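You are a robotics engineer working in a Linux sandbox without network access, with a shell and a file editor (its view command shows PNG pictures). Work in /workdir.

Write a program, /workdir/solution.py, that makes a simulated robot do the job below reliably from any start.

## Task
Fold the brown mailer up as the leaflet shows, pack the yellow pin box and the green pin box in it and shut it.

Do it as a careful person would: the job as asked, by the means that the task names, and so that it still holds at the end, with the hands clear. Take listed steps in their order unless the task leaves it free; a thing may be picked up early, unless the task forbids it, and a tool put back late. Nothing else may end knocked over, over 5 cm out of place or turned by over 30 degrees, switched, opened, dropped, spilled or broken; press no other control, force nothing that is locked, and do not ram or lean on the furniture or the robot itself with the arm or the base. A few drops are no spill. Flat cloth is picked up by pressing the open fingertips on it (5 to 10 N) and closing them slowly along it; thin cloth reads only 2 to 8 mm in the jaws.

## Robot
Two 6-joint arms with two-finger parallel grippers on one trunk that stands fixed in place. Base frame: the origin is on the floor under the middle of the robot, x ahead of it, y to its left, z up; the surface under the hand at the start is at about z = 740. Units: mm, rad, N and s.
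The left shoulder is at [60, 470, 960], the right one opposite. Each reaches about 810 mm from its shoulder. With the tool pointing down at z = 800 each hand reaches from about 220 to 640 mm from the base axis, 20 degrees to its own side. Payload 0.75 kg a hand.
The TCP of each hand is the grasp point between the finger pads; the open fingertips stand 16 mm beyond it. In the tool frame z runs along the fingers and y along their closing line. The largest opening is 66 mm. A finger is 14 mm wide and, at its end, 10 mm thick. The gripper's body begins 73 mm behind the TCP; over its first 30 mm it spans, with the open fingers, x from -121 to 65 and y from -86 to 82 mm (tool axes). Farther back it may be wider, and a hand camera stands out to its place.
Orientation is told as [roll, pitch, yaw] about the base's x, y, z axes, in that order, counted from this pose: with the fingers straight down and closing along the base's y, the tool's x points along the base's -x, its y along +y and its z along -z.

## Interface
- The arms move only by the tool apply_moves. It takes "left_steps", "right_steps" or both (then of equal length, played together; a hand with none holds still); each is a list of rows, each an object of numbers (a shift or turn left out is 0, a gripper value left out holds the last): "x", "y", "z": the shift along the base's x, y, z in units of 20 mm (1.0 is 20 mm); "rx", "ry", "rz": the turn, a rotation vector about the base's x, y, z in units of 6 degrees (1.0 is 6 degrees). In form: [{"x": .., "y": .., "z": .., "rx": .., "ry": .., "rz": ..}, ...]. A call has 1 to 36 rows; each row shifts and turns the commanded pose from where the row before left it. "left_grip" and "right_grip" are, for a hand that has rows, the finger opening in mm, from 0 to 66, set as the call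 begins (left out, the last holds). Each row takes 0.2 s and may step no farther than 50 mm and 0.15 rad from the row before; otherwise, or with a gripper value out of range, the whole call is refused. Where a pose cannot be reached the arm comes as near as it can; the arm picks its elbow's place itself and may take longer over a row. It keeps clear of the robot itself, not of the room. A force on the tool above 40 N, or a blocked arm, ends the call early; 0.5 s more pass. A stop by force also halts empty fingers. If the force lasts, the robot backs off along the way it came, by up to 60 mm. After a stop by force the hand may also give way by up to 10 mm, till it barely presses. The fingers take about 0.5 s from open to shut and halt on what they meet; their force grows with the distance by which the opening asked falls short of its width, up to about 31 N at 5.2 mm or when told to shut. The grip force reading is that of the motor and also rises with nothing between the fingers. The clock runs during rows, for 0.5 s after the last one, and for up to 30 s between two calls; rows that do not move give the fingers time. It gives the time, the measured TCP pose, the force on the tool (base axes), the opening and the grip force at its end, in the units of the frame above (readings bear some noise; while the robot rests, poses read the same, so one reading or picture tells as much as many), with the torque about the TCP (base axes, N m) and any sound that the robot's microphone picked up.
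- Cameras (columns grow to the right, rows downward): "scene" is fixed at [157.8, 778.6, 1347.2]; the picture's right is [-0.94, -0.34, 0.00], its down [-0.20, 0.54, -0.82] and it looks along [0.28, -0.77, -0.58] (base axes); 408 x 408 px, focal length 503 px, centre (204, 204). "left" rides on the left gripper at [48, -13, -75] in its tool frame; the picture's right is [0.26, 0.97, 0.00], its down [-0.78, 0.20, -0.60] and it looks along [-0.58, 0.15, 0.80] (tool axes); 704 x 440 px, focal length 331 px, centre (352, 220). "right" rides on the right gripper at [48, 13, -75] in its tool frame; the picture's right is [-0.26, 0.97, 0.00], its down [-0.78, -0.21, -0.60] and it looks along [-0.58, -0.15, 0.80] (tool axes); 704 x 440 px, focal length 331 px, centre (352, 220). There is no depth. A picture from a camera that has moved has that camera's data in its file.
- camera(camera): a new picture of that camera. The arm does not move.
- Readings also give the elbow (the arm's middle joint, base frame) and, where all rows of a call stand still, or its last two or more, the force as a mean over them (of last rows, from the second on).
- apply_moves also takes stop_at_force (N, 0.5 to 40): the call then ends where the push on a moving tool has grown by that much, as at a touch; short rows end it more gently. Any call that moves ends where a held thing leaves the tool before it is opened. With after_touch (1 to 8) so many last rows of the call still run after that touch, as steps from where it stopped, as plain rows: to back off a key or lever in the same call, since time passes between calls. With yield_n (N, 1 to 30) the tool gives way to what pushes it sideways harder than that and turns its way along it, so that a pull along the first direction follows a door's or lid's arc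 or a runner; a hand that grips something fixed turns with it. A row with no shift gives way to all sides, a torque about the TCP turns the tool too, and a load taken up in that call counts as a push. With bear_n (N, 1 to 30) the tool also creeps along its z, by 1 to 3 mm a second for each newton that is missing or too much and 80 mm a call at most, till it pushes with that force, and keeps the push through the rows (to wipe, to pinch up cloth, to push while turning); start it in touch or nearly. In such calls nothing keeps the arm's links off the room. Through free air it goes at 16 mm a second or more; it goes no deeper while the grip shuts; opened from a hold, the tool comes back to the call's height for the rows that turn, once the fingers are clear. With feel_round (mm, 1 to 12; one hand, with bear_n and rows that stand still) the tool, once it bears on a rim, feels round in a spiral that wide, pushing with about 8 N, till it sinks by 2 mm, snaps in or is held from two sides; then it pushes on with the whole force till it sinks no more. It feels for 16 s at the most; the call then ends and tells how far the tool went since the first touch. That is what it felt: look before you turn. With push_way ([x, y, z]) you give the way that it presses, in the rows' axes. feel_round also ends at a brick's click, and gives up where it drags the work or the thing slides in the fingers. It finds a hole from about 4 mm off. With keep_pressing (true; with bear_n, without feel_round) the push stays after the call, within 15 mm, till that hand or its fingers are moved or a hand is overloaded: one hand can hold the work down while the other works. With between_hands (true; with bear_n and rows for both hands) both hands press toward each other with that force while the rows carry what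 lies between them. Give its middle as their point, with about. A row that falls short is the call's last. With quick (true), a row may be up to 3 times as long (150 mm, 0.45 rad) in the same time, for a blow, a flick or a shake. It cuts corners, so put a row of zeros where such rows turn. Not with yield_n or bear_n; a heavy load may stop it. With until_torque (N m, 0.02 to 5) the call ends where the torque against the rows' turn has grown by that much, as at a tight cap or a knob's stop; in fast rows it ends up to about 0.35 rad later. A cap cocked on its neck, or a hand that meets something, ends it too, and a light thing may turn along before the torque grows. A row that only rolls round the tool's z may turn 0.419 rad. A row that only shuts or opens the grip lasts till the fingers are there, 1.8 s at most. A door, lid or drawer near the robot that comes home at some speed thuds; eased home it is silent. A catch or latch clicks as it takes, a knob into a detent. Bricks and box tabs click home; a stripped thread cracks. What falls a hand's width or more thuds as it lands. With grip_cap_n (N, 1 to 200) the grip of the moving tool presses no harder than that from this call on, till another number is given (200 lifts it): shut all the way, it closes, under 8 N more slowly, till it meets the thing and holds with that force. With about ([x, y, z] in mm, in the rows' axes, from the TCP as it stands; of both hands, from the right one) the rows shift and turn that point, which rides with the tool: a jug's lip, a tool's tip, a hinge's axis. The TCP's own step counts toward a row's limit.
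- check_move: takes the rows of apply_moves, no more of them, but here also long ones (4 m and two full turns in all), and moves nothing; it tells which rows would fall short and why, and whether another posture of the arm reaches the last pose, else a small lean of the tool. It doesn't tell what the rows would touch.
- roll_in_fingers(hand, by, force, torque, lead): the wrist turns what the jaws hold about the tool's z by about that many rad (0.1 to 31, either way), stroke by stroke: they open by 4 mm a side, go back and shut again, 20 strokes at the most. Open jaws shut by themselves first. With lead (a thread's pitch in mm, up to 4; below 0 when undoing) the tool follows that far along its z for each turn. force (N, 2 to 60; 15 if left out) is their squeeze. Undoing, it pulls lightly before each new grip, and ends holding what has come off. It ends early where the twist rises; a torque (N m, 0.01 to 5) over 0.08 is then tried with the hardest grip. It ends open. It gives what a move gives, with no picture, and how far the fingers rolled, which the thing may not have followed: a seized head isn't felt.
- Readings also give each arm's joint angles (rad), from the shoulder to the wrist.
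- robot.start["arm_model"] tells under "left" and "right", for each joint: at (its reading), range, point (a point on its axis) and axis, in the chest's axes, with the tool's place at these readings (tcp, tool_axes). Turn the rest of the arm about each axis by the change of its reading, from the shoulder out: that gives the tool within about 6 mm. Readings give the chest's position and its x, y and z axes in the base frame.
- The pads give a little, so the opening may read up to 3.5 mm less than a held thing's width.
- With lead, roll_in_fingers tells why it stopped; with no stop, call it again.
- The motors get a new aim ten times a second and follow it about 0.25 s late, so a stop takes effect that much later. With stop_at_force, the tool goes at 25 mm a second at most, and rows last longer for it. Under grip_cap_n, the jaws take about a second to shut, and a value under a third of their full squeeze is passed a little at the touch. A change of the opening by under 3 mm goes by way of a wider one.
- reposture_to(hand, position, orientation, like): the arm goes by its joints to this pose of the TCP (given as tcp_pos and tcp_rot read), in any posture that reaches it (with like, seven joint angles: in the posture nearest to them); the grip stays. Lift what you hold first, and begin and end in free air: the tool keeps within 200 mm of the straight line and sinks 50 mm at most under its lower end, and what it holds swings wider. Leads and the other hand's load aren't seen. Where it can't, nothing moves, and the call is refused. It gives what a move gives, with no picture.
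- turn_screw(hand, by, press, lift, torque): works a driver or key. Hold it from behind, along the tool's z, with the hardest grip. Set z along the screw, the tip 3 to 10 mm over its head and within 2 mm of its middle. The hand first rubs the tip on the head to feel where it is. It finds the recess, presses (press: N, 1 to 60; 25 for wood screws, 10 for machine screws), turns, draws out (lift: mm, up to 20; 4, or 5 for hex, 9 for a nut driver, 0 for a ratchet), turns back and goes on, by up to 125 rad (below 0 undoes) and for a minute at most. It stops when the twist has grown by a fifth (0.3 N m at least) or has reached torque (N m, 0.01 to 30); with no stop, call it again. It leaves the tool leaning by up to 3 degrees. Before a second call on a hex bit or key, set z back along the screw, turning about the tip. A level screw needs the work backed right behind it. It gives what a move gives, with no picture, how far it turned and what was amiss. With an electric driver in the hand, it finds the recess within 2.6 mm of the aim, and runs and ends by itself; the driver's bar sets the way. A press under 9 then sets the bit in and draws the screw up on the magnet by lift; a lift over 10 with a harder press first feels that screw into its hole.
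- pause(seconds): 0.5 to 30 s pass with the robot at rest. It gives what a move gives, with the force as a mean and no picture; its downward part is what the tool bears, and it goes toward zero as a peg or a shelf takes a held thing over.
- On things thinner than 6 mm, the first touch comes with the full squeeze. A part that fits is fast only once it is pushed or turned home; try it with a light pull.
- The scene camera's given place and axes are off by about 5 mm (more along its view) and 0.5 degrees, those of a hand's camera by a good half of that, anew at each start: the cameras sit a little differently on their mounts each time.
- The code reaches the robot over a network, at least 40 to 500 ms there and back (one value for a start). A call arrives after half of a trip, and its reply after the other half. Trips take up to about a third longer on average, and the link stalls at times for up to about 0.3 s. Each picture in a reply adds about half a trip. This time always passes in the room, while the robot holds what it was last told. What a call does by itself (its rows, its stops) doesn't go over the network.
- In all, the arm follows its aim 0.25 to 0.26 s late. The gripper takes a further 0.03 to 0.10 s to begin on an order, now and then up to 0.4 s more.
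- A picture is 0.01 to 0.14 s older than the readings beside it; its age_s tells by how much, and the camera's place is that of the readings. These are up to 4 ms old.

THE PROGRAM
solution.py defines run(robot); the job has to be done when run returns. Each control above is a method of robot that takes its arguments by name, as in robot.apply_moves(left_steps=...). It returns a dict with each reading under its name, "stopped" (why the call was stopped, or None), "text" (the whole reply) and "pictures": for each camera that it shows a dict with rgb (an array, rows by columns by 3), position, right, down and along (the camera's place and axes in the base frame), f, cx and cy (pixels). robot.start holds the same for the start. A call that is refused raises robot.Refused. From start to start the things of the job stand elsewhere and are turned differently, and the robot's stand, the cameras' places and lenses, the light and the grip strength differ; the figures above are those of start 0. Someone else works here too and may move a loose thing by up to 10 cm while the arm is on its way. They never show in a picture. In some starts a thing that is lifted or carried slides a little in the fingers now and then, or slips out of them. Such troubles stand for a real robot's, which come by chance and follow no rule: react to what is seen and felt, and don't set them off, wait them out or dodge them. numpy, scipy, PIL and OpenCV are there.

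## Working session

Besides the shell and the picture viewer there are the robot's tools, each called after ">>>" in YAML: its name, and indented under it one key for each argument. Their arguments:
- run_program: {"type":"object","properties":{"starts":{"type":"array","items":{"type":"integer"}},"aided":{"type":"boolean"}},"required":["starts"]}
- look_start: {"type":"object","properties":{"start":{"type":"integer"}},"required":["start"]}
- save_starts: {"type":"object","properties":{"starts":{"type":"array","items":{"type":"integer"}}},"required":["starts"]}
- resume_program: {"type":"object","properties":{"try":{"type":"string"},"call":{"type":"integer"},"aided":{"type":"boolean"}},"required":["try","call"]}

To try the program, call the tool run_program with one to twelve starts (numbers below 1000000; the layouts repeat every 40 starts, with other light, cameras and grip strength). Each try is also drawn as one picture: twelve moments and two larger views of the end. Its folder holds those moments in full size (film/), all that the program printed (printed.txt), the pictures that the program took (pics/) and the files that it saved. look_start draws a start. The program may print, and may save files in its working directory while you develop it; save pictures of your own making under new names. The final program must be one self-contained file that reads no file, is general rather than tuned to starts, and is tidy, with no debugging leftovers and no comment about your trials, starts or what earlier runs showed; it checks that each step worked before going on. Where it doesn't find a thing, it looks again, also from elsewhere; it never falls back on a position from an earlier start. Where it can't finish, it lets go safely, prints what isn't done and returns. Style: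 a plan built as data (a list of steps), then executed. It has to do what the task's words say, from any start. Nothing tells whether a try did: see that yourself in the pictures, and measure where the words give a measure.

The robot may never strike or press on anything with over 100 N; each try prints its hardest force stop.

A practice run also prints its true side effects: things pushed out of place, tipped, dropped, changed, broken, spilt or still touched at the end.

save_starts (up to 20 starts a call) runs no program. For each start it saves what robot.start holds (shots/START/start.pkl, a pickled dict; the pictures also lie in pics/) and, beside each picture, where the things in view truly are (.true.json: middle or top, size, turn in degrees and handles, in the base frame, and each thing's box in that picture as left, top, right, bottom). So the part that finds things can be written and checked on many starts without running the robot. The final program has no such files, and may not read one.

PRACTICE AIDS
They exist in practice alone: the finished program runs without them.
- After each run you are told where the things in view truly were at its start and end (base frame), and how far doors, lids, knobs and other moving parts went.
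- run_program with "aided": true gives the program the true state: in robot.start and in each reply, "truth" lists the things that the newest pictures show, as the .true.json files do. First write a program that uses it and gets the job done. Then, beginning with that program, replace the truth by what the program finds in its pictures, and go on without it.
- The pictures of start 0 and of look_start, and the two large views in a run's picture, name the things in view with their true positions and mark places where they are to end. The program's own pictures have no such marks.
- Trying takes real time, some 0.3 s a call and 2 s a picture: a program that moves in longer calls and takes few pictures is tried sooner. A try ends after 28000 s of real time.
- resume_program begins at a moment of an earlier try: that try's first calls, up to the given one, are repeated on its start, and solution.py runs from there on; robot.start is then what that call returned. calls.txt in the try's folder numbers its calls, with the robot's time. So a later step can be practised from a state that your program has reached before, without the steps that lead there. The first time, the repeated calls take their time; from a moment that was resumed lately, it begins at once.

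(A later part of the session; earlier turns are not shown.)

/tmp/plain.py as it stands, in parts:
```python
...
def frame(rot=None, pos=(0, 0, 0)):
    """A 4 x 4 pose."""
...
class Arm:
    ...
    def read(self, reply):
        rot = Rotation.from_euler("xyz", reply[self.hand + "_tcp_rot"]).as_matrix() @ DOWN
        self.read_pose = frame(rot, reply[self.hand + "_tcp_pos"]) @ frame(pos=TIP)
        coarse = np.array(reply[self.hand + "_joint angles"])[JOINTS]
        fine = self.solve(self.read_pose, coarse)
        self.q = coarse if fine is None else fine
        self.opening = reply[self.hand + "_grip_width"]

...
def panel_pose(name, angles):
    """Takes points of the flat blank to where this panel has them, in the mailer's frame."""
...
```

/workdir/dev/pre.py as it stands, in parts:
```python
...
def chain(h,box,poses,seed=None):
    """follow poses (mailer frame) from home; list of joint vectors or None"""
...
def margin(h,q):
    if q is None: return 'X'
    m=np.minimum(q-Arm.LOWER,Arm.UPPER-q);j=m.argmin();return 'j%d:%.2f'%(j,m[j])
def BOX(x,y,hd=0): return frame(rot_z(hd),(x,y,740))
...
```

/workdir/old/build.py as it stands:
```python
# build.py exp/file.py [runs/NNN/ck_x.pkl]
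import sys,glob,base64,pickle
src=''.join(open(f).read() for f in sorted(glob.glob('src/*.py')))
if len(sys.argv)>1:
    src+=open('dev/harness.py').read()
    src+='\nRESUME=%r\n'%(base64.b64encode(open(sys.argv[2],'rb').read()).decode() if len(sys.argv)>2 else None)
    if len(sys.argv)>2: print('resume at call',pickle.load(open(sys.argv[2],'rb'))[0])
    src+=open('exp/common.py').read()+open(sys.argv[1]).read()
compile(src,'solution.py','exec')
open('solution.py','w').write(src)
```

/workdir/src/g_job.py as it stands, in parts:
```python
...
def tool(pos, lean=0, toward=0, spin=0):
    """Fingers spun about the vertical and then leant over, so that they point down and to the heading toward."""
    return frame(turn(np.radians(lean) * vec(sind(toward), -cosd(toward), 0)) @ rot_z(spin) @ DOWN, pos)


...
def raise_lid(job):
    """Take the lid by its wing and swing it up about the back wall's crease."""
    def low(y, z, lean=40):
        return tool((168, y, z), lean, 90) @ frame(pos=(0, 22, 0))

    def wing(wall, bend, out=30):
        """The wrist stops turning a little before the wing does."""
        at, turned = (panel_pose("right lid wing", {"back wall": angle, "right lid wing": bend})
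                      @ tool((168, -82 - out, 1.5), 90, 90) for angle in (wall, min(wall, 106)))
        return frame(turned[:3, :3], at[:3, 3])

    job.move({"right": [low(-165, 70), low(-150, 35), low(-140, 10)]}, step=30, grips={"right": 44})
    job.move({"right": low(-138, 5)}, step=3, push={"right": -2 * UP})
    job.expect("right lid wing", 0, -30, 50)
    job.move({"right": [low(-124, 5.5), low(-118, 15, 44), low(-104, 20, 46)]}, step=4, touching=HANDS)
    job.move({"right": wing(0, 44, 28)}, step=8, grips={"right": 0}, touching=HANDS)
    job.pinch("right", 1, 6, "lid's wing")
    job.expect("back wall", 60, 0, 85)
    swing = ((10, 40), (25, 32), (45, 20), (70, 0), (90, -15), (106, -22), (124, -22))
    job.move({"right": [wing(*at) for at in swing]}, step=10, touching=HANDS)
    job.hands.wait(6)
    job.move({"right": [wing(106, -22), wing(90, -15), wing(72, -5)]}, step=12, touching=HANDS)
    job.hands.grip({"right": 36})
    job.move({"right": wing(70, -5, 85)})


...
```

```bash
cd /workdir && cat src/h_pins.py src/i_plan.py dev/harness.py dev/build.py
```

```text
# ------------------------------------------------------------------ the pin boxes

def work_area(job):
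    """Corners of the convex patches of table over which the blank slides or the hands come low."""
    way = gap(job.box, work_spot(job, NEAR))
    places = [moved(job.box, way * share) for share in np.linspace(0, 1, 12)]
    places += [work_spot(job, x) for x in np.linspace(NEAR, FAR + 15, 6)]
    patches = [apply(place, np.c_[corners, np.zeros(len(corners))])[:, :2]
               for place in places for corners in PANELS.values()]
    return patches + [np.array([(x, WORK_LINE + y) for x, y in ((372, -280), (525, -280), (525, 280), (372, 280))])]


def clearance(patches, pin):
    """How far a pin box with this pose keeps from the patches."""
    rim = apply(pin, [(x, y, 0) for x in np.linspace(-37.5, 37.5, 5) for y in (-24, 0, 24)])[:, :2]
    return min(-cv2.pointPolygonTest(patch.astype(np.float32), tuple(map(float, point)), True)
               for patch in patches for point in rim)


def grasp(pin, spin, lean, roll, above):
    """Fingers across a pin box, turned to the heading spin and leaning along it."""
    return frame(rot_z(spin) @ rot_x(roll), pin[:3, 3] + above * UP) @ tool((0, 0, 0), lean, 180)


def choose_grasp(job, hand, pin, leans, spare=0.1):
    """The spin, lean and roll with which this hand reaches the pin box, or None."""
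    side = SIDE[hand]
    spins = [-side * ((-side * heading(pin) - 10) % 180 + 10 + extra) for extra in (0, -180, 180)]
    for lean, roll in leans:
        for spin in spins:
            way = approach(job, hand, pin, spin, lean, roll) + [grasp(pin, spin, lean, roll, 5)]
            if -100 < -side * spin < 215 and job.hands.reaches(hand, way, spare):
                return spin, lean, roll
    return None


def approach(job, hand, pin, spin, lean, roll):
    """The way from where the hand is to above a pin box, with its turn taken in two halves."""
    over = grasp(pin, spin, lean, roll, 75)
    now = job.arms[hand].pose
    middle = (now[:3, 3] + over[:3, 3]) / 2 * vec(1, 1, 0) + max(now[2, 3], over[2, 3] + 50) * UP
    spun = (SIDE[hand] * heading(now @ frame(DOWN)) + 240) % 360 - 240
    return [tool(middle, 0, 0, (spin + SIDE[hand] * spun) / 2), over]


def pick(job, name, hand, leans):
    """Take a pin box up. Returns how it is held."""
    for _ in range(4):
        pin = job.pins[name]
        held = choose_grasp(job, hand, pin, leans) or choose_grasp(job, hand, pin, leans, 0)
        if held is None:
            raise Trouble("the %s pin box is out of reach" % name)
        job.hands.move({hand: approach(job, hand, pin, *held)}, step=40, grips={hand: 66})
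        see_pin(job, name, hand)
        off = gap(pin, job.pins[name])
        if np.linalg.norm(off[:2]) < 30 and abs(off[5]) < 0.3:
            break
    pin, held = job.pins[name], (held[0] + np.degrees(off[5]), *held[1:])
    job.hands.move({hand: grasp(pin, *held, 26)}, step=15, settle=1.5)
    job.hands.move({hand: grasp(pin, *held, 5)}, step=8)
    job.pinch(hand, 43, 50, name + " pin box")
    return held


def carry(job, name, hand, way, **options):
    job.hands.move({hand: way}, **options)
    if job.arms[hand].opening < 40:
        raise Trouble("the %s pin box has slipped out" % name)


PACKING = [(16, 0)]
ANY_LEAN = [(16, 0), (0, 0), (-16, 0), (30, 0), (-30, 0)] + [(lean, roll) for lean in (0, 25, -25) for roll in (12, -12)]


def hand_for(job, name):
    return "left" if job.pins[name][1, 3] > WORK_LINE else "right"


def out_of_the_way(job, name):
    pin = job.pins[name]
    return clearance(work_area(job), pin) > 10 and choose_grasp(job, hand_for(job, name), pin, PACKING) is not None


def park(job, name):
    """Set a pin box down beside the work area, where it is easy to take up again."""
    hand = hand_for(job, name)
    side = SIDE[hand]
    taken = work_area(job) + [apply(pin, PIN_CORNERS[:4])[:, :2] for other, pin in job.pins.items() if other != name]
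    spots = [frame(pos=(312, WORK_LINE + side * y, job.box[2, 3])) for y in range(260, 520, 10)]
    spot = next((spot for spot in spots if clearance(taken, spot) > 20), spots[-1])
    spin, lean, roll = pick(job, name, hand, ANY_LEAN)
    pin = job.pins[name]
    middle = frame(pos=(pin[:3, 3] + spot[:3, 3]) / 2)
    carry(job, name, hand, [grasp(pin, spin, lean, roll, 28), grasp(middle, spin / 2, lean, roll, 28),
                            grasp(spot, 0, lean, roll, 28)], step=20)
    carry(job, name, hand, grasp(spot, 0, lean, roll, 6), step=6)
    job.hands.grip({hand: 66})
    job.pins[name] = spot
    job.hands.move({hand: grasp(spot, 0, lean, roll, 75)}, step=25)
    see_pin(job, name, hand)


def is_packed(job, name):
    x, y, _ = (inverse(job.box) @ job.pins[name])[:3, 3]
    return abs(x) < 35 and abs(y) < 70


def pack(job, name):
    """Lay a pin box in its half of the mailer."""
    hand = hand_for(job, name)
    side = SIDE[hand]
    spin, lean, roll = pick(job, name, hand, PACKING)
    pin, final = job.pins[name], heading(job.box) - 180 * side

    def pose(x, y, z, turned=final):
        return grasp(job.box @ frame(pos=(x, side * y, 0)), turned, lean, roll, z)

    x, y, _ = (inverse(job.box) @ pin)[:3, 3]
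    x, y = min(x, 60), max(side * y, 290 + 0.5 * np.clip(x + 40, 0, 100))      # where it can turn clear of the lid
    carry(job, name, hand, [grasp(pin, spin, lean, roll, 48), pose(x, y, 48, spin),
                            pose(x, y, 48, (spin + final) / 2), pose(-20, 260, 48), pose(-25, 160, 48)], step=30)
    carry(job, name, hand, [pose(-20, 145, 78), pose(-8, 32, 78)], step=25)
    carry(job, name, hand, pose(4, 32, 28), step=12, settle=1.5)
    job.hands.move({hand: pose(4, 32, 8.5)}, step=5)
    job.hands.grip({hand: 56})
    job.pins[name] = frame(rot_z(final), pose(4, 32, CARD)[:3, 3])
    job.hands.move({hand: pose(-6, 32, 88)}, step=15)
    see_pin(job, name, hand)
    job.move({hand: from_side(hand, -30, 150, 130, 15, -135)}, step=35)


def see_pin(job, name, hand):
    job.pins[name] = fit_pin([job.hands.look(hand)], name, job.pins[name])


# ------------------------------------------------------------------ finding things, and getting clear

SURVEY = (((60, 60), 150, 0, 10, 0), ((40, 60), 130, -60, 0, -25), ((60, 40), 140, -85, 15, -5),
          ((30, 60), 110, -25, -15, -10))     # spot aimed at, height, and the tool's yaw, pitch and roll


def survey_pose(job, hand, spot, height, yaw, pitch, roll):
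    side = SIDE[hand]
    rot = rot_x(roll * side) @ rot_z(yaw * side) @ rot_y(pitch) @ DOWN
    ray = rot @ vec(-0.3, 0, 0.95)
    pos = apply(job.box, (spot[0], side * spot[1], 0)) + ray * height / ray[2]
    pos[:2] = max(pos[0], 290), side * max(side * pos[1], side * job.box[1, 3] + 175, 40)
    reach = (pos - job.arms[hand].points[0]) * vec(1, 1, 0)
    pos -= unit(reach) * max(0, np.linalg.norm(reach) - 500)
    return frame(rot, pos)


def survey(job):
    """Look at the flat blank from several sides, and from that measure the arms' errors and the blank's pose."""
    views = []
    for stop in SURVEY:
        job.hands.move({hand: survey_pose(job, hand, *stop) for hand in HANDS}, step=45,
                       grips=dict.fromkeys(HANDS, 66))
        views += [job.hands.look(hand) for hand in HANDS]
    sightings = []
    for view in views:
        camera, info, agreeing, seen = fit_blank(view, inverse(job.box) @ view.pose, (40, 30, 20, 12, 8, 5, 4, 4))
        if agreeing > max(60, 0.6 * seen):
            sightings.append((view, camera, info))
    fingers = {hand: [view for view in views if view.arm.hand == hand] for hand in HANDS}
    job.box = calibrate(job.arms, job.box, sightings, {hand: (own[0], *fit_fingers(own)) for hand, own in fingers.items()})
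    return views


def find_things(job):
    job.box = find_blank(job)
    views = survey(job)
    for name in PIN_COLOURS:
        job.pins[name] = find_pin(job, views, name)


def lay_blank_straight(job):
    bring(job, NEAR)
    survey(job)


def get_clear(job):
    """Let go, and take both hands back along their fingers and out to their sides."""
    job.hands.grip({hand: min(66, arm.opening + 24) for hand, arm in job.arms.items()}, grip_cap_n=200)
    for hand in HANDS:
        now = job.where(hand)
        if now[2, 3] > 110 and SIDE[hand] * now[1, 3] > 170:
            continue
        back = now @ frame(pos=(0, 0, -55))
        aside = shifted(back, y=SIDE[hand] * max(0, 190 - SIDE[hand] * back[1, 3]), z=max(0, 120 - back[2, 3]))
        for pose in (back, aside):
            try:
                job.move({hand: pose}, step=15)
            except Trouble:
                continue


# ------------------------------------------------------------------ the plan

Step = namedtuple("Step", "title spot action arguments done")


def folded(name, least):
    return lambda job, *_: job.angles[name] >= least


def side_locked(job, hand):
    return job.angles[hand + " outer wall"] > 80 and job.angles[hand + " inner wall"] > 80


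PLAN = [
    Step("find the mailer and the pin boxes", None, find_things, (), None),
    *[Step("move the %s pin box aside" % name, None, park, (name,), out_of_the_way) for name in PIN_COLOURS],
    Step("lay the blank straight", None, lay_blank_straight, (), None),
    Step("fold the back wall up", NEAR, fold_back_wall, (), folded("back wall", 76)),
    Step("fold the front wall up", FAR, fold_front_wall, (), folded("front wall", 76)),
    *[Step("fold the %s %s ear in" % (hand, end), FAR, fold_ear, (hand, end), folded("%s %s ear" % (hand, end), 80))
      for end in ("back", "front") for hand in HANDS],
    *[Step("roll the %s side wall in" % hand, FAR, fold_side_wall, (hand,), side_locked) for hand in HANDS[::-1]],
    *[Step("pack the %s pin box" % name, MIDDLE, pack, (name,), is_packed) for name in PIN_COLOURS],
    Step("bend the tuck flap", MIDDLE, bend_tuck, (), folded("tuck flap", 48)),
    *[Step("bend the %s wing" % hand, MIDDLE, bend_wing, (hand,), folded(hand + " lid wing", 87)) for hand in HANDS],
    Step("shut the lid", MIDDLE, shut_lid, (), folded("lid", 85)),
]
ATTEMPTS = 3


def carry_out(job, step):
    """Work at a step until it is seen to be done."""
    reason = "it does not hold"
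    for job.attempt in range(ATTEMPTS):
        if step.done and step.done(job, *step.arguments):
            return
        try:
            if step.spot:
                bring(job, step.spot)
            step.action(job, *step.arguments)
            if step.spot:
                job.observe()
            if not step.done:
                return
        except Trouble as trouble:
            reason = str(trouble)
            get_clear(job)
            if step.spot:
                job.observe()
    if not (step.done and step.done(job, *step.arguments)):
        raise Trouble(reason)


def run(robot):
    job = Job(robot)
    for k, step in enumerate(PLAN):
        try:
            carry_out(job, step)
        except (Trouble, robot.Refused) as trouble:
            print("Stopped: %s. Not done: %s." % (trouble, "; ".join(rest.title for rest in PLAN[k:])))
            return
    print("The mailer is folded, packed and shut.")


# ================================================================== development harness
import pickle, base64, sys, time, traceback, zlib
np.set_printoptions(precision=1, suppress=True, linewidth=200)
LOG = open("log.txt", "w"); BRIEF = open("brief.txt", "w")
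def log(*a): print(*a, file=LOG, flush=True)
def brief(*a): print(*a, file=BRIEF, flush=True); log("==", *a)
def fmt(v, d=0): return "(" + ",".join("%.*f" % (d, x + 0.) for x in v).replace("-0,", "0,") + ")"
JOB = None

class Spy:
    def __init__(self, robot, n=0):
        self.r, self.n, self.start, self.Refused = robot, n, robot.start, robot.Refused
        self.truth = {t["name"]: t for t in robot.start.get("truth", [])}
        self.fresh = set(self.truth); self.last = robot.start
    def __getattr__(self, name):
        f = getattr(self.r, name)
        def call(**kw):
            self.n += 1
            r = f(**kw)
            self.last = {**self.last, **r}
            if r.get("heard"): (log if r["heard"] == "click" or "click" in str(r["heard"]) else brief)("#%d HEARD" % self.n, r["heard"])
            if r.get("stopped"): (log if "left the tool" in r["stopped"] else brief)("#%d STOP" % self.n, r["stopped"][:70])
            new = {t["name"]: t for t in r.get("truth", [])}
            self.truth.update(new); self.fresh = set(new)
            return r
        return call

SHORT = {"front wall": "F", "back wall": "B", "lid": "L", "tuck flap": "T", "left front ear": "lfe", "right front ear": "rfe",
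         "left back ear": "lbe", "right back ear": "rbe", "left outer wall": "lo", "left wall top": "lt", "left inner wall": "li",
         "right outer wall": "ro", "right wall top": "rt", "right inner wall": "ri", "left lid wing": "lw", "right lid wing": "rw"}
def true_angles(spy): return {k: spy.truth["brown mailer " + k]["now"] for k in SHORT if "brown mailer " + k in spy.truth}
def angle_text(a, spy=None):
    return " ".join("%s%s=%.0f" % ("?" if spy and "brown mailer " + k not in spy.fresh else "", SHORT[k], a[k]) for k in SHORT if abs(a.get(k, 0)) > 1.5)
def truth_text(spy):
    m = spy.truth.get("brown mailer")
    return angle_text(true_angles(spy), spy) + (" M=%s/%d/%s" % (fmt(m["centre"]), m["yaw"] + 90, m["tilt"]) if m else "")
def true_box(spy):
    T = spy.truth; m = T["brown mailer"]; yaws = [m["yaw"] + 90]
    for n, off in (("front wall", -90), ("back wall", 90), ("left outer wall", 0), ("right outer wall", 180)):
        if "brown mailer " + n in spy.fresh:
            a = T["brown mailer " + n]["axis"]; yaws.append(np.degrees(np.arctan2(a[1], a[0])) + off)
    return frame(rot_z(np.mean((np.array(yaws) + 90) % 180 - 90)), [m["centre"][0], m["centre"][1], 740])
def true_pin(spy, name):
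    t = spy.truth[name + " pin box"]
    return frame(rot_z(t["yaw"]), (t["centre"][0], t["centre"][1], t["foot_top_z"][0]))

def caller():
    f = [x for x in traceback.extract_stack() if x.filename.endswith("solution.py") and x.name not in ("move", "play", "_send", "_call", "call", "grip", "caller", "pinch", "carry", "logged_call")]
    return "%s:%d" % (f[-1].name, f[-1].lineno)
_call = Hands._call
def logged_call(self, **k):
    r = _call(self, **k)
    if JOB and JOB.box is not None:
        inv = inverse(JOB.box); s = ""
        for h, a in self.arms.items():
            if h + "_steps" in k: s += " %s%s e%s F%s w%.0f" % (h[0].upper(), fmt((inv @ a.pose)[:3, 3]), fmt(inv[:3, :3] @ (a.pose[:3, 3] - a.goal_pose[:3, 3])), fmt(inv[:3, :3] @ self.robot.last[h + "_force"]), a.opening)
        log("#%d %s%s | %s" % (self.robot.n, caller(), s, truth_text(self.robot)))
    return r
Hands._call = logged_call

def arm_state(job): return {h: dict(a.__dict__) for h, a in job.arms.items()}
def view_state(v):
    d = {k: x for k, x in v.__dict__.items() if k in ("focal", "centre", "given", "q", "opening", "on_tool")}
    d.update(sum=zlib.crc32(np.ascontiguousarray(v.rgb).tobytes()), hand=v.arm and v.arm.hand, grippers=[(a.hand, q, w) for a, q, w in v.grippers])
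    return d
RECORDS = []
def record(kind, views, **more):
    spy = JOB.hands.robot
    RECORDS.append(pickle.dumps(dict(kind=kind, n=spy.n, views=[view_state(v) for v in views], arms=arm_state(JOB), truth=dict(spy.truth), fresh=set(spy.fresh), shift=JOB.shift, box=JOB.box, angles=dict(JOB.angles), **more)))
    pickle.dump(RECORDS, open("records.pkl", "wb"))

def checkpoint(k, job):
    spy = job.hands.robot
    state = {a: b for a, b in job.__dict__.items() if a not in ("hands", "arms")}
    pickle.dump((spy.n, k, state, arm_state(job), spy.truth), open("ck_%02d.pkl" % k, "wb"))

def restore(robot):
    n, k, state, arms, truth = pickle.loads(base64.b64decode(RESUME))
    job = Job.__new__(Job); job.hands = Hands.__new__(Hands); job.hands.arms = job.arms = {}
    job.__dict__.update(state)
    for h, d in arms.items():
        a = job.arms[h] = Arm.__new__(Arm); a.__dict__.update(d); a.read(robot.start); a.servo_cov[:6, :6] += np.diag(a.aim_doubt) * 20
    job.hands.clicks = 0; job.hands.robot = Spy(robot, n); job.hands.reply = robot.start
    truth.update(job.hands.robot.truth); job.hands.robot.truth = truth
    return k, job

real = {n: globals().get(n) for n in ("fit_mailer", "fit_pin", "find_blank", "find_pin", "survey", "get_clear")}
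def fit_mailer(views, box, angles, unsure):
    spy = JOB.hands.robot; record("mailer", views, unsure=dict(unsure))
    if "truth" in MODE: return JOB.shift @ true_box(spy), {**angles, **true_angles(spy)}
    t = time.process_time(); b, a = real["fit_mailer"](views, box, angles, unsure)
    if spy.truth:
        e = gap(JOB.shift @ true_box(spy), b); ta = true_angles(spy)
        bad = " ".join("%s%s:%.0f/%.0f" % ("" if "brown mailer " + k in spy.fresh else "?", SHORT[k], a[k], ta[k]) for k in ta if abs(a[k] - ta[k]) > 4)
        (brief if abs(e[:2]).max() > 5 or abs(e[5]) > .04 else log)("#%d fit err %s %.1f %s [%.1fs]" % (spy.n, fmt(e[:3], 1), np.degrees(e[5]), bad, time.process_time() - t))
    else: log("#%d fit %s %.1f %s" % (spy.n, fmt(b[:3, 3]), heading(b), angle_text(a)))
    return b, a
if "truth" in MODE:
    def fit_pin(views, name, pin, *rest):
        record("pin", views, name=name, pin=pin); return JOB.shift @ true_pin(JOB.hands.robot, name)
    def find_blank(job): return true_box(job.hands.robot)
    def find_pin(job, views, name):
        record("find", views, name=name); return JOB.shift @ true_pin(JOB.hands.robot, name)
def survey(job):
    views = real["survey"](job); spy = job.hands.robot
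    if spy.truth:
        B = true_box(spy); job.shift = frame(pos=(job.box - B)[:3, 3]); brief("survey shift", fmt(gap(B, job.box)[:3], 1), "%.1f" % (heading(job.box) - heading(B)), *[fmt(np.degrees(a.offset), 1) for a in job.arms.values()])
    record("survey", views)
    return views
def get_clear(job):
    e = sys.exc_info()[1]
    if e: brief("#%d TROUBLE" % job.hands.robot.n, str(e)[:90], [("%s:%d" % (x.name, x.lineno)) for x in traceback.extract_tb(e.__traceback__) if x.name not in ("move", "play", "_send", "carry_out", "trace")], truth_text(job.hands.robot))
    real["get_clear"](job)

def run(robot):
    global JOB
    if RESUME: first, JOB = restore(robot)
    else: first, JOB = 0, Job(Spy(robot)); JOB.shift = np.eye(4)
    spy = JOB.hands.robot
    for k in range(first, min(len(PLAN), STOP)):
        checkpoint(k, JOB); n = spy.n
        try: carry_out(JOB, PLAN[k])
        except Trouble as e:
            brief("FAILED", k, PLAN[k].title, e); print("FAILED", k, PLAN[k].title, e); break
        if spy.n > n: brief("%d %s #%d t%.0f x%d" % (k, PLAN[k].title[-18:], spy.n, spy.last["time"], JOB.attempt), truth_text(spy) or angle_text(JOB.angles))
    else:
        if STOP < len(PLAN): checkpoint(STOP, JOB)
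        print("DONE")
# build.py [MODE [STOP [runs/NNN/ck_x.pkl]]]   MODE: truth | see ; no args: the plain program
import sys,glob,base64,pickle
src=''.join(open(f).read() for f in sorted(glob.glob('src/*.py')))
if len(sys.argv)>1:
    ck=sys.argv[3] if len(sys.argv)>3 else None
    src+='\nMODE=%r;STOP=%d\n'%(sys.argv[1],int(sys.argv[2]) if len(sys.argv)>2 else 99)
    src+=open('dev/harness.py').read()
    src+='\nRESUME=%r\n'%(base64.b64encode(open(ck,'rb').read()).decode() if ck else None)
    if ck: print('resume at call',pickle.load(open(ck,'rb'))[0])
compile(src,'solution.py','exec')
open('solution.py','w').write(src)
```

```bash
cd /workdir && cat dev/dry.py dev/pre.py dev/sheet.py; ls runs | tail -12; ls old old/exp
```

```text
# dry run of the plan on an ideal robot: dry.py [-c] STARTS
import sys,pickle,os,numpy as np,traceback,glob,json
from scipy.spatial.transform import Rotation as Rot
from scipy.spatial import cKDTree
sys.path.insert(0,'/workdir/dev');import shape
SRC=''.join(open(f).read() for f in sorted(glob.glob('/workdir/src/*.py')));open('/tmp/plain.py','w').write(SRC)
COLL='-c' in sys.argv
def dry(S):
    G={};exec(compile(SRC,'/tmp/plain.py','exec'),G);frame,apply,inverse=G['frame'],G['apply'],G['inverse']
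    st=pickle.load(open(f'/workdir/shots/{S}/start.pkl','rb'))
    T={t['name']:t for c in('scene','left','right') for t in json.load(open(f'/workdir/shots/{S}/pics/000_{c}.true.json'))['things']}
    cur={};orig=G['Arm'].rows_for;NOW={};W={};LOW=[];J=[];notes=[]
    def rows_for(self,path): cur[self.hand]=(self,path);return orig(self,path)
    G['Arm'].rows_for=rows_for;G['Arm'].learn=lambda s,b:None
    m=T['brown mailer']
    G['find_blank']=lambda job:frame(G['rot_z']((m['yaw']+180)%180-90),[*m['centre'][:2],740])
    G['find_pin']=lambda job,v,n:frame(G['rot_z'](T[n+' pin box']['yaw']),[*T[n+' pin box']['centre'][:2],740])
    G['fit_pin']=lambda v,n,p,*r:p;G['fit_mailer']=lambda v,b,a,u:(b,a);G['Hands'].look=lambda s,n:None
    def survey(job):
        for stop in G['SURVEY']: job.hands.move({h:G['survey_pose'](job,h,*stop) for h in G['HANDS']},step=45)
    G['survey']=survey
    def pinch(job,h,a,b,what): job.hands.grip({h:(a+b)/2})
    G['Job'].pinch=pinch
    def where(): 
        f=[x for x in traceback.extract_stack() if x.filename=='/tmp/plain.py' and x.name not in('move','play','_send','_call','grip','carry','pinch')];return '%s:%d'%(f[-1].name,f[-1].lineno)
    def get_clear(job):
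        e=sys.exc_info()[1];raise SystemExit('%s %s'%(e,[(x.name,x.lineno) for x in traceback.extract_tb(e.__traceback__) if x.name not in('move','trace','carry_out')]))
    G['get_clear']=get_clear
    def cloud(a,q,w):
        P,Jc,pts=a.forward(q+a.offset);B=apply(P,shape.body(a.hand));F=apply(P,shape.fingers(w))
        ring=np.array([[np.cos(t),np.sin(t)] for t in np.arange(0,6.28,.5)]);ax=G["unit"](pts[3]-pts[4]);u=np.cross(ax,[0,0,1]);u/=np.linalg.norm(u);v=np.cross(ax,u)
        return F,np.vstack([B]+[pts[4]+ax*s+32*ring@np.array([u,v]) for s in range(0,280,12)])
    def check(k,last):
        worst={};job=J[0];key=where()
        for i in range(max(len(cur[h][1]) for h in('left','right') if h+'_steps' in k)):
            for h in('left','right'):
                if h+'_steps' not in k: continue
                q=cur[h][1][i];NOW[h]=cloud(cur[h][0],q,k.get(h+'_grip',last[h+'_grip_width']));P=np.vstack(NOW[h])
                mg=np.minimum(q-G['Arm'].LOWER,G['Arm'].UPPER-q)
                for name,d in(('shelf',np.maximum(P[:,0]-188,np.maximum(P[:,2]-838,792-P[:,2])).min()),('table',NOW[h][1][:,2].min()-745),('j%d'%mg.argmin(),(mg.min()-.12)*100)):
                    worst[h[0]+' '+name]=min(worst.get(h[0]+' '+name,99),d)
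                if not key.startswith(('pick','park','pack')): LOW.append((key,P[P[:,2]<740+22]))
                if COLL and job.box is not None:
                    P=apply(inverse(job.box),P)
                    for kk,nn in shape.LONG.items():
                        pp=G['panel_pose'](nn,job.angles)
                        if nn not in job.unsure and not any(G['CREASES'].get(G['CREASES'][nn][0],[0])[0]==u or G['CREASES'][nn][0]==u for u in job.unsure) and (pp[2,2]<.99 or pp[2,3]>9):
                            dd=shape.panel_dist(G,P,nn,job.angles);worst[h[0]+':'+kk]=min(worst.get(h[0]+':'+kk,99),dd.min()-3)
                            if '-v' in sys.argv and dd.min()<1 and kk[1:]=='w' and (key,kk) not in notes: notes.append((key,kk));print(key,kk,round(job.angles[nn]),P[dd.argmin()].round(),'tip',(inverse(job.box)@cur[h][0].forward(q)[0])[:3,3].round(),'in tool',apply(inverse(cur[h][0].forward(q)[0])@job.box,P[dd.argmin()]).round())
            if len(NOW)==2: worst['hands']=min(worst.get('hands',99),cKDTree(np.vstack(NOW['left'])[::2]).query(np.vstack(NOW['right'])[::2],distance_upper_bound=40)[0].min()-12)
        for a,v in worst.items():
            if v<0: W.setdefault(key,{})[a]=min(round(v),W.get(key,{}).get(a,0))
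    class R:
        class Refused(Exception):pass
        start=st;last={k:v for k,v in st.items() if k!='pictures'};n=0
        def apply_moves(s,**k):
            r=dict(s.last);r['heard']='click' if k.get('grip_cap_n')==5 else '';s.n+=1
            if any(k.get(h+'_steps')==[{'x':0.0}] for h in('left','right')):
                r.update({h+'_grip_width':k[h+'_grip'] for h in('left','right') if h+'_grip' in k});r['time']+=1;s.last=r;return r
            if COLL or step[0]<4 or step[0] in(12,13): check(k,r)
            for h in('left','right'):
                if h+'_steps' in k:
                    a,p=cur[h];P=a.forward(p[-1])[0]@frame(pos=-G['TIP']);n=len(p);assert 0<n<=36
                    r[h+'_tcp_pos']=list(P[:3,3]);r[h+'_tcp_rot']=list(Rot.from_matrix(P[:3,:3]@G['DOWN']).as_euler('xyz'))
                    r[h+'_joint angles']=list(np.insert(p[-1],2,0));r[h+'_grip_width']=k.get(h+'_grip',r[h+'_grip_width'])
            r['time']+=.2*n+.7;s.last=r;return r
        def pause(s,seconds): s.last['time']+=seconds;return s.last
    r=R();job=G['Job'](r);J.append(job);step=[0]
    try:
        for k,s in enumerate(G['PLAN']):
            if not COLL and (3<k<12 or k>13):
                if k==4:
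                    job.box=G['work_spot'](job,G['MIDDLE']);job.angles.update(shape.ang(F=90,B=88,lo=90,lt=80,li=99,ro=90,rt=80,ri=99));step[0]=k;job.observe()
                continue
            step[0]=k;n=r.n;G['carry_out'](job,s)
            if r.n>n and k in(1,2): notes.append('park%s%s'%(s.arguments[0][0],job.pins[s.arguments[0]][:2,3].round()))
        print(S,'ok t%d n%d'%(r.last['time'],r.n),*notes,'' if COLL else W or '')
    except (SystemExit,G['Trouble']) as e: print(S,'FAIL step',step[0],e,*notes)
    if COLL:
        for k,v in W.items(): print('WARN',k,v)
        Z={}
        for key,P in LOW:
            P=P[abs(P[:,1]+20)>150]
            if len(P): Z.setdefault(key,[]).append(P)
        if '-z' in sys.argv:
            for key,P in Z.items(): P=np.vstack(P);print('LOW',key,'x',P[:,0].min().round(),P[:,0].max().round(),'|y|',abs(P[:,1]+20).max().round(),'z',(P[:,2].min()-740).round())
for S in [a for a in sys.argv[1:] if a[0]!='-']: dry(int(S))
import sys,pickle,glob
sys.path.insert(0,'dev');import shape
exec(''.join(open(f).read() for f in sorted(glob.glob('src/*.py'))))
np.set_printoptions(precision=2,suppress=True,linewidth=200)
st=pickle.load(open('shots/38/start.pkl','rb'));A={h:Arm(st,h) for h in HANDS}
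ang=shape.ang
def clear(*a,**k): return shape.clear(globals(),*a,**k)
def chain(h,box,poses,seed=None):
    """follow poses (mailer frame) from home; list of joint vectors or None"""
    a=A[h];q=a.home.copy() if seed is None else seed;last=a.forward(q)[0];out=[]
    for T in poses:
        g=gap(last,box@T);n=int(max(np.linalg.norm(g[:3])/30,np.linalg.norm(g[3:])/.12))+1;r=q
        for s in np.arange(1,n+1)/n:
            r2=a.solve(moved(last,g*s),r)
            if r2 is None or abs(r2-r).max()>.7: r=None;break
            r=r2
        out.append(r)
        if r is not None: q,last=r,box@T
    return out
def margin(h,q):
    if q is None: return 'X'
    m=np.minimum(q-Arm.LOWER,Arm.UPPER-q);j=m.argmin();return 'j%d:%.2f'%(j,m[j])
def BOX(x,y,hd=0): return frame(rot_z(hd),(x,y,740))
def mind(h,T,w,angles,names):
    P=np.vstack([apply(T,shape.fingers(w)),apply(T,shape.body(h))]);G=globals()
    return {k:shape.panel_dist(G,P,shape.LONG[k],angles).min() for k in names}
def tablegap(h,T): return apply(T,shape.body(h))[:,2].min()
import sys,glob,cv2,numpy as np,os
# sheet.py out cols scale rot files...
out,cols,sc,rot=sys.argv[1],int(sys.argv[2]),float(sys.argv[3]),int(sys.argv[4])
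ims=[]
for f in sys.argv[5:]:
    im=cv2.imread(f)
    if rot and im.shape[1]==704: im=im[::-1,::-1].copy()
    im=cv2.resize(im,None,fx=sc,fy=sc,interpolation=cv2.INTER_AREA if sc<1 else cv2.INTER_CUBIC)
    cv2.putText(im,os.path.basename(f)[:-4],(5,18),0,0.55,(0,255,255),2)
    ims.append(im)
H=max(i.shape[0] for i in ims);W=max(i.shape[1] for i in ims)
rows=(len(ims)+cols-1)//cols
S=np.zeros((rows*H,cols*W,3),np.uint8)
for k,i in enumerate(ims): S[k//cols*H:k//cols*H+i.shape[0],k%cols*W:k%cols*W+i.shape[1]]=i
cv2.imwrite(out,S)
050_start38
051_start38
052_start38
053_start38
054_start38
055_start38
056_start38
057_start38
058_start38
059_start22
059_start38
059_start5
old:
build.py
dry.py
exp
harness.py
pre.py

old/exp:
common.py
e1.py
e10.py
e11.py
e12.py
e13.py
e14.py
e15.py
e16.py
e17.py
e2.py
e3.py
e4.py
e5.py
e6.py
e7.py
e8.py
e9.py
```

```bash
cd /workdir && cat > /tmp/t.py <<'E'
exec(open('dev/pre.py').read())
def low(y, z, lean=40): return tool((168, y, z), lean, 90) @ frame(pos=(0, 22, 0))
for cap,top,bend in ((106,124,-22),(100,124,-22),(96,124,-22),(96,124,-30),(90,124,-22),(100,118,-22),(100,124,-10),(106,124,0),(106,124,-35)):
    def wing(wall, bend, out=30):
        at, turned = (panel_pose("right lid wing", {"back wall": angle, "right lid wing": bend}) @ tool((168, -82 - out, 1.5), 90, 90) for angle in (wall, min(wall, cap)))
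        return frame(turned[:3, :3], at[:3, 3])
    s=''
    for b in (BOX(320,-20),BOX(307,-36,-5),BOX(307,-4,5),BOX(333,-4,5),BOX(333,-36,-5),BOX(307,-36,5),BOX(307,-4,-5)):
        P=[low(-165,70),low(-140,10),wing(0,44,28)]+[wing(*a) for a in ((10, 40), (25, 32), (45, 20), (70, 0), (90, -15), (106, bend), (top, bend))]
        c=chain('right',b,P);s+=' | '+margin('right',c[-2])+' '+margin('right',c[-1])
    print(cap,top,bend,s)
E
python /tmp/t.py; cat runs/059_start38/brief.txt; grep -n "raise_lid\|crease_back" runs/059_start38/log.txt | head -30
```

```text
106 124 -22  | j5:0.11 j5:-0.00 | j5:-0.01 j5:-0.13 | j5:0.17 j5:0.06 | j5:0.24 j5:0.12 | j5:0.05 j5:-0.06 | j5:0.13 j5:0.02 | j5:0.02 j5:-0.09
100 124 -22  | j5:0.20 j5:0.08 | j5:0.07 j5:-0.05 | j5:0.26 j5:0.15 | j5:0.32 j5:0.21 | j5:0.14 j5:0.02 | j5:0.22 j5:0.11 | j5:0.10 j5:-0.01
96 124 -22  | j5:0.25 j5:0.14 | j5:0.12 j5:0.01 | j5:0.31 j5:0.20 | j1:0.31 j5:0.27 | j5:0.19 j5:0.08 | j5:0.28 j5:0.16 | j5:0.15 j5:0.04
96 124 -30  | j1:0.35 j5:0.24 | j5:0.23 j5:0.12 | j1:0.30 j5:0.30 | j1:0.25 j1:0.29 | j5:0.30 j5:0.19 | j1:0.33 j5:0.26 | j5:0.26 j5:0.16
90 124 -22  | j5:0.33 j5:0.22 | j5:0.20 j5:0.09 | j1:0.33 j5:0.28 | j1:0.29 j1:0.31 | j5:0.27 j5:0.16 | j1:0.35 j5:0.25 | j5:0.24 j5:0.13
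100 118 -22  | j5:0.20 j5:0.12 | j5:0.07 j5:-0.00 | j5:0.26 j5:0.18 | j5:0.32 j5:0.25 | j5:0.14 j5:0.06 | j5:0.22 j5:0.15 | j5:0.10 j5:0.03
100 124 -10  | j5:0.02 j5:-0.10 | j5:-0.11 j5:-0.23 | j5:0.09 j5:-0.03 | j5:0.16 j5:0.04 | j5:-0.04 j5:-0.16 | j5:0.06 j5:-0.06 | j5:-0.08 j5:-0.19
106 124 0  | j5:-0.23 j5:-0.34 | j5:-0.35 j5:-0.47 | j5:-0.16 j5:-0.28 | j5:-0.10 j5:-0.21 | j5:-0.29 j5:-0.40 | j5:-0.19 j5:-0.32 | j5:-0.32 j5:-0.42
106 124 -35  | j5:0.29 j5:0.19 | j5:0.18 j5:0.08 | j1:0.33 j5:0.24 | j1:0.27 j5:0.30 | j5:0.24 j5:0.14 | j5:0.30 j5:0.20 | j5:0.22 j5:0.12
survey shift (5.6,-0.5,2.0) -1.1 (2.0,0.0,-0.2,-4.2,-3.2,1.5) (-2.0,-0.1,-0.0,2.8,1.0,-0.6)
0  and the pin boxes #12 t12 x0  M=(343,13,741)/-2/0
1 llow pin box aside #25 t36 x1  M=(343,13,741)/-2/0
2 reen pin box aside #35 t56 x1  M=(343,13,741)/-2/0
survey shift (4.9,-0.4,2.1) -1.3 (2.1,-0.0,-0.2,-4.2,-3.2,1.7) (-2.0,-0.1,-0.0,2.8,1.0,-0.8)
3 the blank straight #54 t82 x0  M=(321,-17,742)/1/0
#97 TROUBLE the mailer lies out of reach ['bring:756', 'slide:740'] ?B=60 rw=4 M=(262,-2,741)/-20/0
#101 TROUBLE the mailer lies out of reach ['bring:756', 'slide:740'] ?B=60 rw=4 M=(262,-2,741)/-20/0
FAILED 4 fold the back wall up the mailer lies out of reach
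54:#75 raise_lid:891 R(167,-121,26) e(-1,2,2) F(-13,-7,5) w44 | rw=25 M=(322,-30,741)/-2/0
55:#76 raise_lid:892 R(167,-121,19) e(-1,0,-0) F(-16,-8,8) w44 | rw=25 M=(322,-30,741)/-2/0
56:#77 raise_lid:894 R(168,-91,35) e(0,-2,-1) F(-14,-8,5) w44 | rw=42 M=(322,-31,743)/-1/1
57:#78 raise_lid:895 R(168,-103,22) e(0,-1,1) F(6,2,4) w2 | lfe=2 lo=2 rw=42 M=(323,-31,744)/-1/2
58:#79 raise_lid:896 R(168,-104,21) e(0,-2,0) F(3,2,5) w2 | lo=2 rw=42 M=(323,-31,744)/-1/1
59:#80 raise_lid:899 R(104,-114,105) e(-1,-2,-1) F(-10,-4,8) w2 | B=61 L=3 lfe=2 lo=2 rw=-8 M=(320,-33,744)/-3/1
60:#81 raise_lid:900 R(105,-113,104) e(1,-2,-1) F(-5,-2,6) w30 | B=54 L=2 M=(320,-33,742)/-3/0
61:#82 raise_lid:901 R(110,-166,104) e(1,1,1) F(11,4,-13) w30 | B=43 ?L=2 rw=4 M=(320,-33,741)/-3/0
63:#85 crease_back:912 R(108,-160,20) e(-1,-2,2) F(-14,-5,8) w0 | B=43 ?L=2 rw=4 M=(321,-33,741)/-2/0
64:#86 crease_back:914 R(104,-75,20) e(0,-1,-2) F(-12,-9,7) w0 | B=45 lfe=2 lo=2 rw=9 M=(322,-32,745)/-2/2
65:#87 crease_back:918 R(29,-76,32) e(1,-8,-8) F(19,2,-10) w0 | B=120 rw=4 M=(312,-38,743)/-7/1
68:#90 crease_back:921 R(8,-64,22) e(-8,5,-1) F(5,2,5) w0 | B=61 rw=4 M=(262,-2,741)/-20/0
71:#94 crease_back:924 R(89,-163,41) e(0,0,1) F(15,6,-11) w0 | B=60 rw=4 M=(262,-2,741)/-20/0
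```

```bash
cd /workdir && sed -n 1,400p old/exp/common.py | grep -n "def " ; grep -n "def back_wall" -A70 old/exp/common.py | head -120
```

```text
2:def tool(pos, lean=0, toward=0, spin=0):
9:def survey(job):
34:def begin(robot):
45:def run(robot):
52:def true_box(spy):
60:def retruth(job):
66:def press(job, h, x, y, w=0, lean=40, force=18, z=70):
72:def up(job, h, z=50):
75:def pry(job, h, edge, inward, length, top=48, spin=0, half=9.5, force=11, lean=2):
79:    def where():
92:def now(job, name):
95:def wait(job, h, x=-10, y=215, z=90):
98:def slide(job, target, x=-15, y=140, force=12):
111:def place(job, x, y, hd=0):
114:def fold_back(job):
121:    def wing(wall, lid, phi, r=30, up=0):
137:def touch(name, angles, spot, R, off=0, side=-1):
141:def rot(lean, toward, spin): return tool((0, 0, 0), lean, toward, spin)[:3, :3]
143:def fold_back2(job, top=155):
145:    def behind(a, off=0, y=-76):
158:def fold_front(job, top=155, y=35):
163:    def before(a, r, off=0):
176:def leave(job, h):
180:def insist(job, h, pose, push, tol=2, most=28, tries=4):
191:def watch(job, cam, times=(1, 2, 4, 8)):
195:def front_pose(job, a, y, s0=11, off=0):
202:def fold_front2(job, y=50, hold=7):
215:def pry_front(job, y=-18, force=8):
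233:def side_wait(job, h, x=-30, y=215, z=90):
236:def wall_x(a, z): return 51.5 + z * cosd(a) / sind(a)
238:def hold_front(job, h):
245:def unhold(job, h):
249:def ear_pose(job, h, e, x, y, dz=0):
253:def hold_back(job, h):
259:def ear(job, h, e):
269:def off_ear(job, h, e):
274:def side_wall(job, h):
299:def top_up(job, h):
305:def roll_in(job, h):
318:def tab(job, h, tag=""):
324:def lid_pose(job, h, x, y, L=0, dz=0, B=88, lean=55):
329:def hold_lid(job, h):
334:def wing(job, h):
343:def off_lid(job, h, L=0):
348:def drag(job, h, target):
352:def prebend(job, h, top=118):
354:    def P(T, off=0, y=30):
362:def shut(job, h):
364:    def rod(L, T, off=0):
371:    def sync(): job.box = frame(pos=X * (X @ (H.arms[o].pose - back(0))[:3, 3])) @ job.box
384:def pin(job, h):
389:def prebend(job, h, top=122):
391:    def P(T, y=52, r=28):
```

```bash
cd /workdir && python - <<'E'
s=open('src/g_job.py').read()
s=s.replace("min(wall, 106)","min(wall, 96)").replace("(106, -22), (124, -22))","(106, -25), (124, -30))").replace("wing(106, -22), wing(90, -15)","wing(106, -25), wing(90, -15)")
open('src/g_job.py','w').write(s)
E
python dev/dry.py -c 38 && python dev/build.py truth
```

```text
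38 ok t600 n275 parky[312. 270.] parkg[ 312. -280.] 
WARN crease_back:919 {'r:rw': -4}
WARN slide:743 {'l:lbe': -4, 'r:rbe': -4, 'l:F': -4, 'l:lfe': -2, 'l:lo': -2, 'l:lt': -4, 'l:li': -2, 'r:F': -4, 'r:rfe': -2, 'r:ro': -2, 'r:rt': -4, 'r:ri': -2}
WARN hold_back:812 {'r:L': -4, 'r:rw': -4, 'l:L': -3, 'l:lw': -3}
WARN hold_front:793 {'r:F': -3, 'l:F': -3, 'l:lw': -4}
WARN fold_side_wall:1050 {'l:F': -3, 'r:F': -3, 'r:rt': -1, 'r:ri': -2}
WARN fold_side_wall:1052 {'l:F': -3, 'r:F': -3, 'r:rt': -1, 'r:ri': 0}
WARN fold_side_wall:1058 {'r:rfe': -4, 'l:lfe': -4}
WARN fold_side_wall:1060 {'r:rfe': -2, 'l:lfe': -2}
WARN slide:742 {'l:lo': -2, 'l:lt': -4, 'l:li': -2, 'r:ro': -2, 'r:rt': -4, 'r:ri': -2}
WARN bend_tuck:1091 {'r:rw': -4}
WARN hold_front:790 {'l:lw': -4}
WARN let_front_go:800 {'l:lw': -1}
WARN shut_lid:1140 {'l:B': -4}
WARN shut_lid:1144 {'l:B': -3, 'r:F': 0}
```

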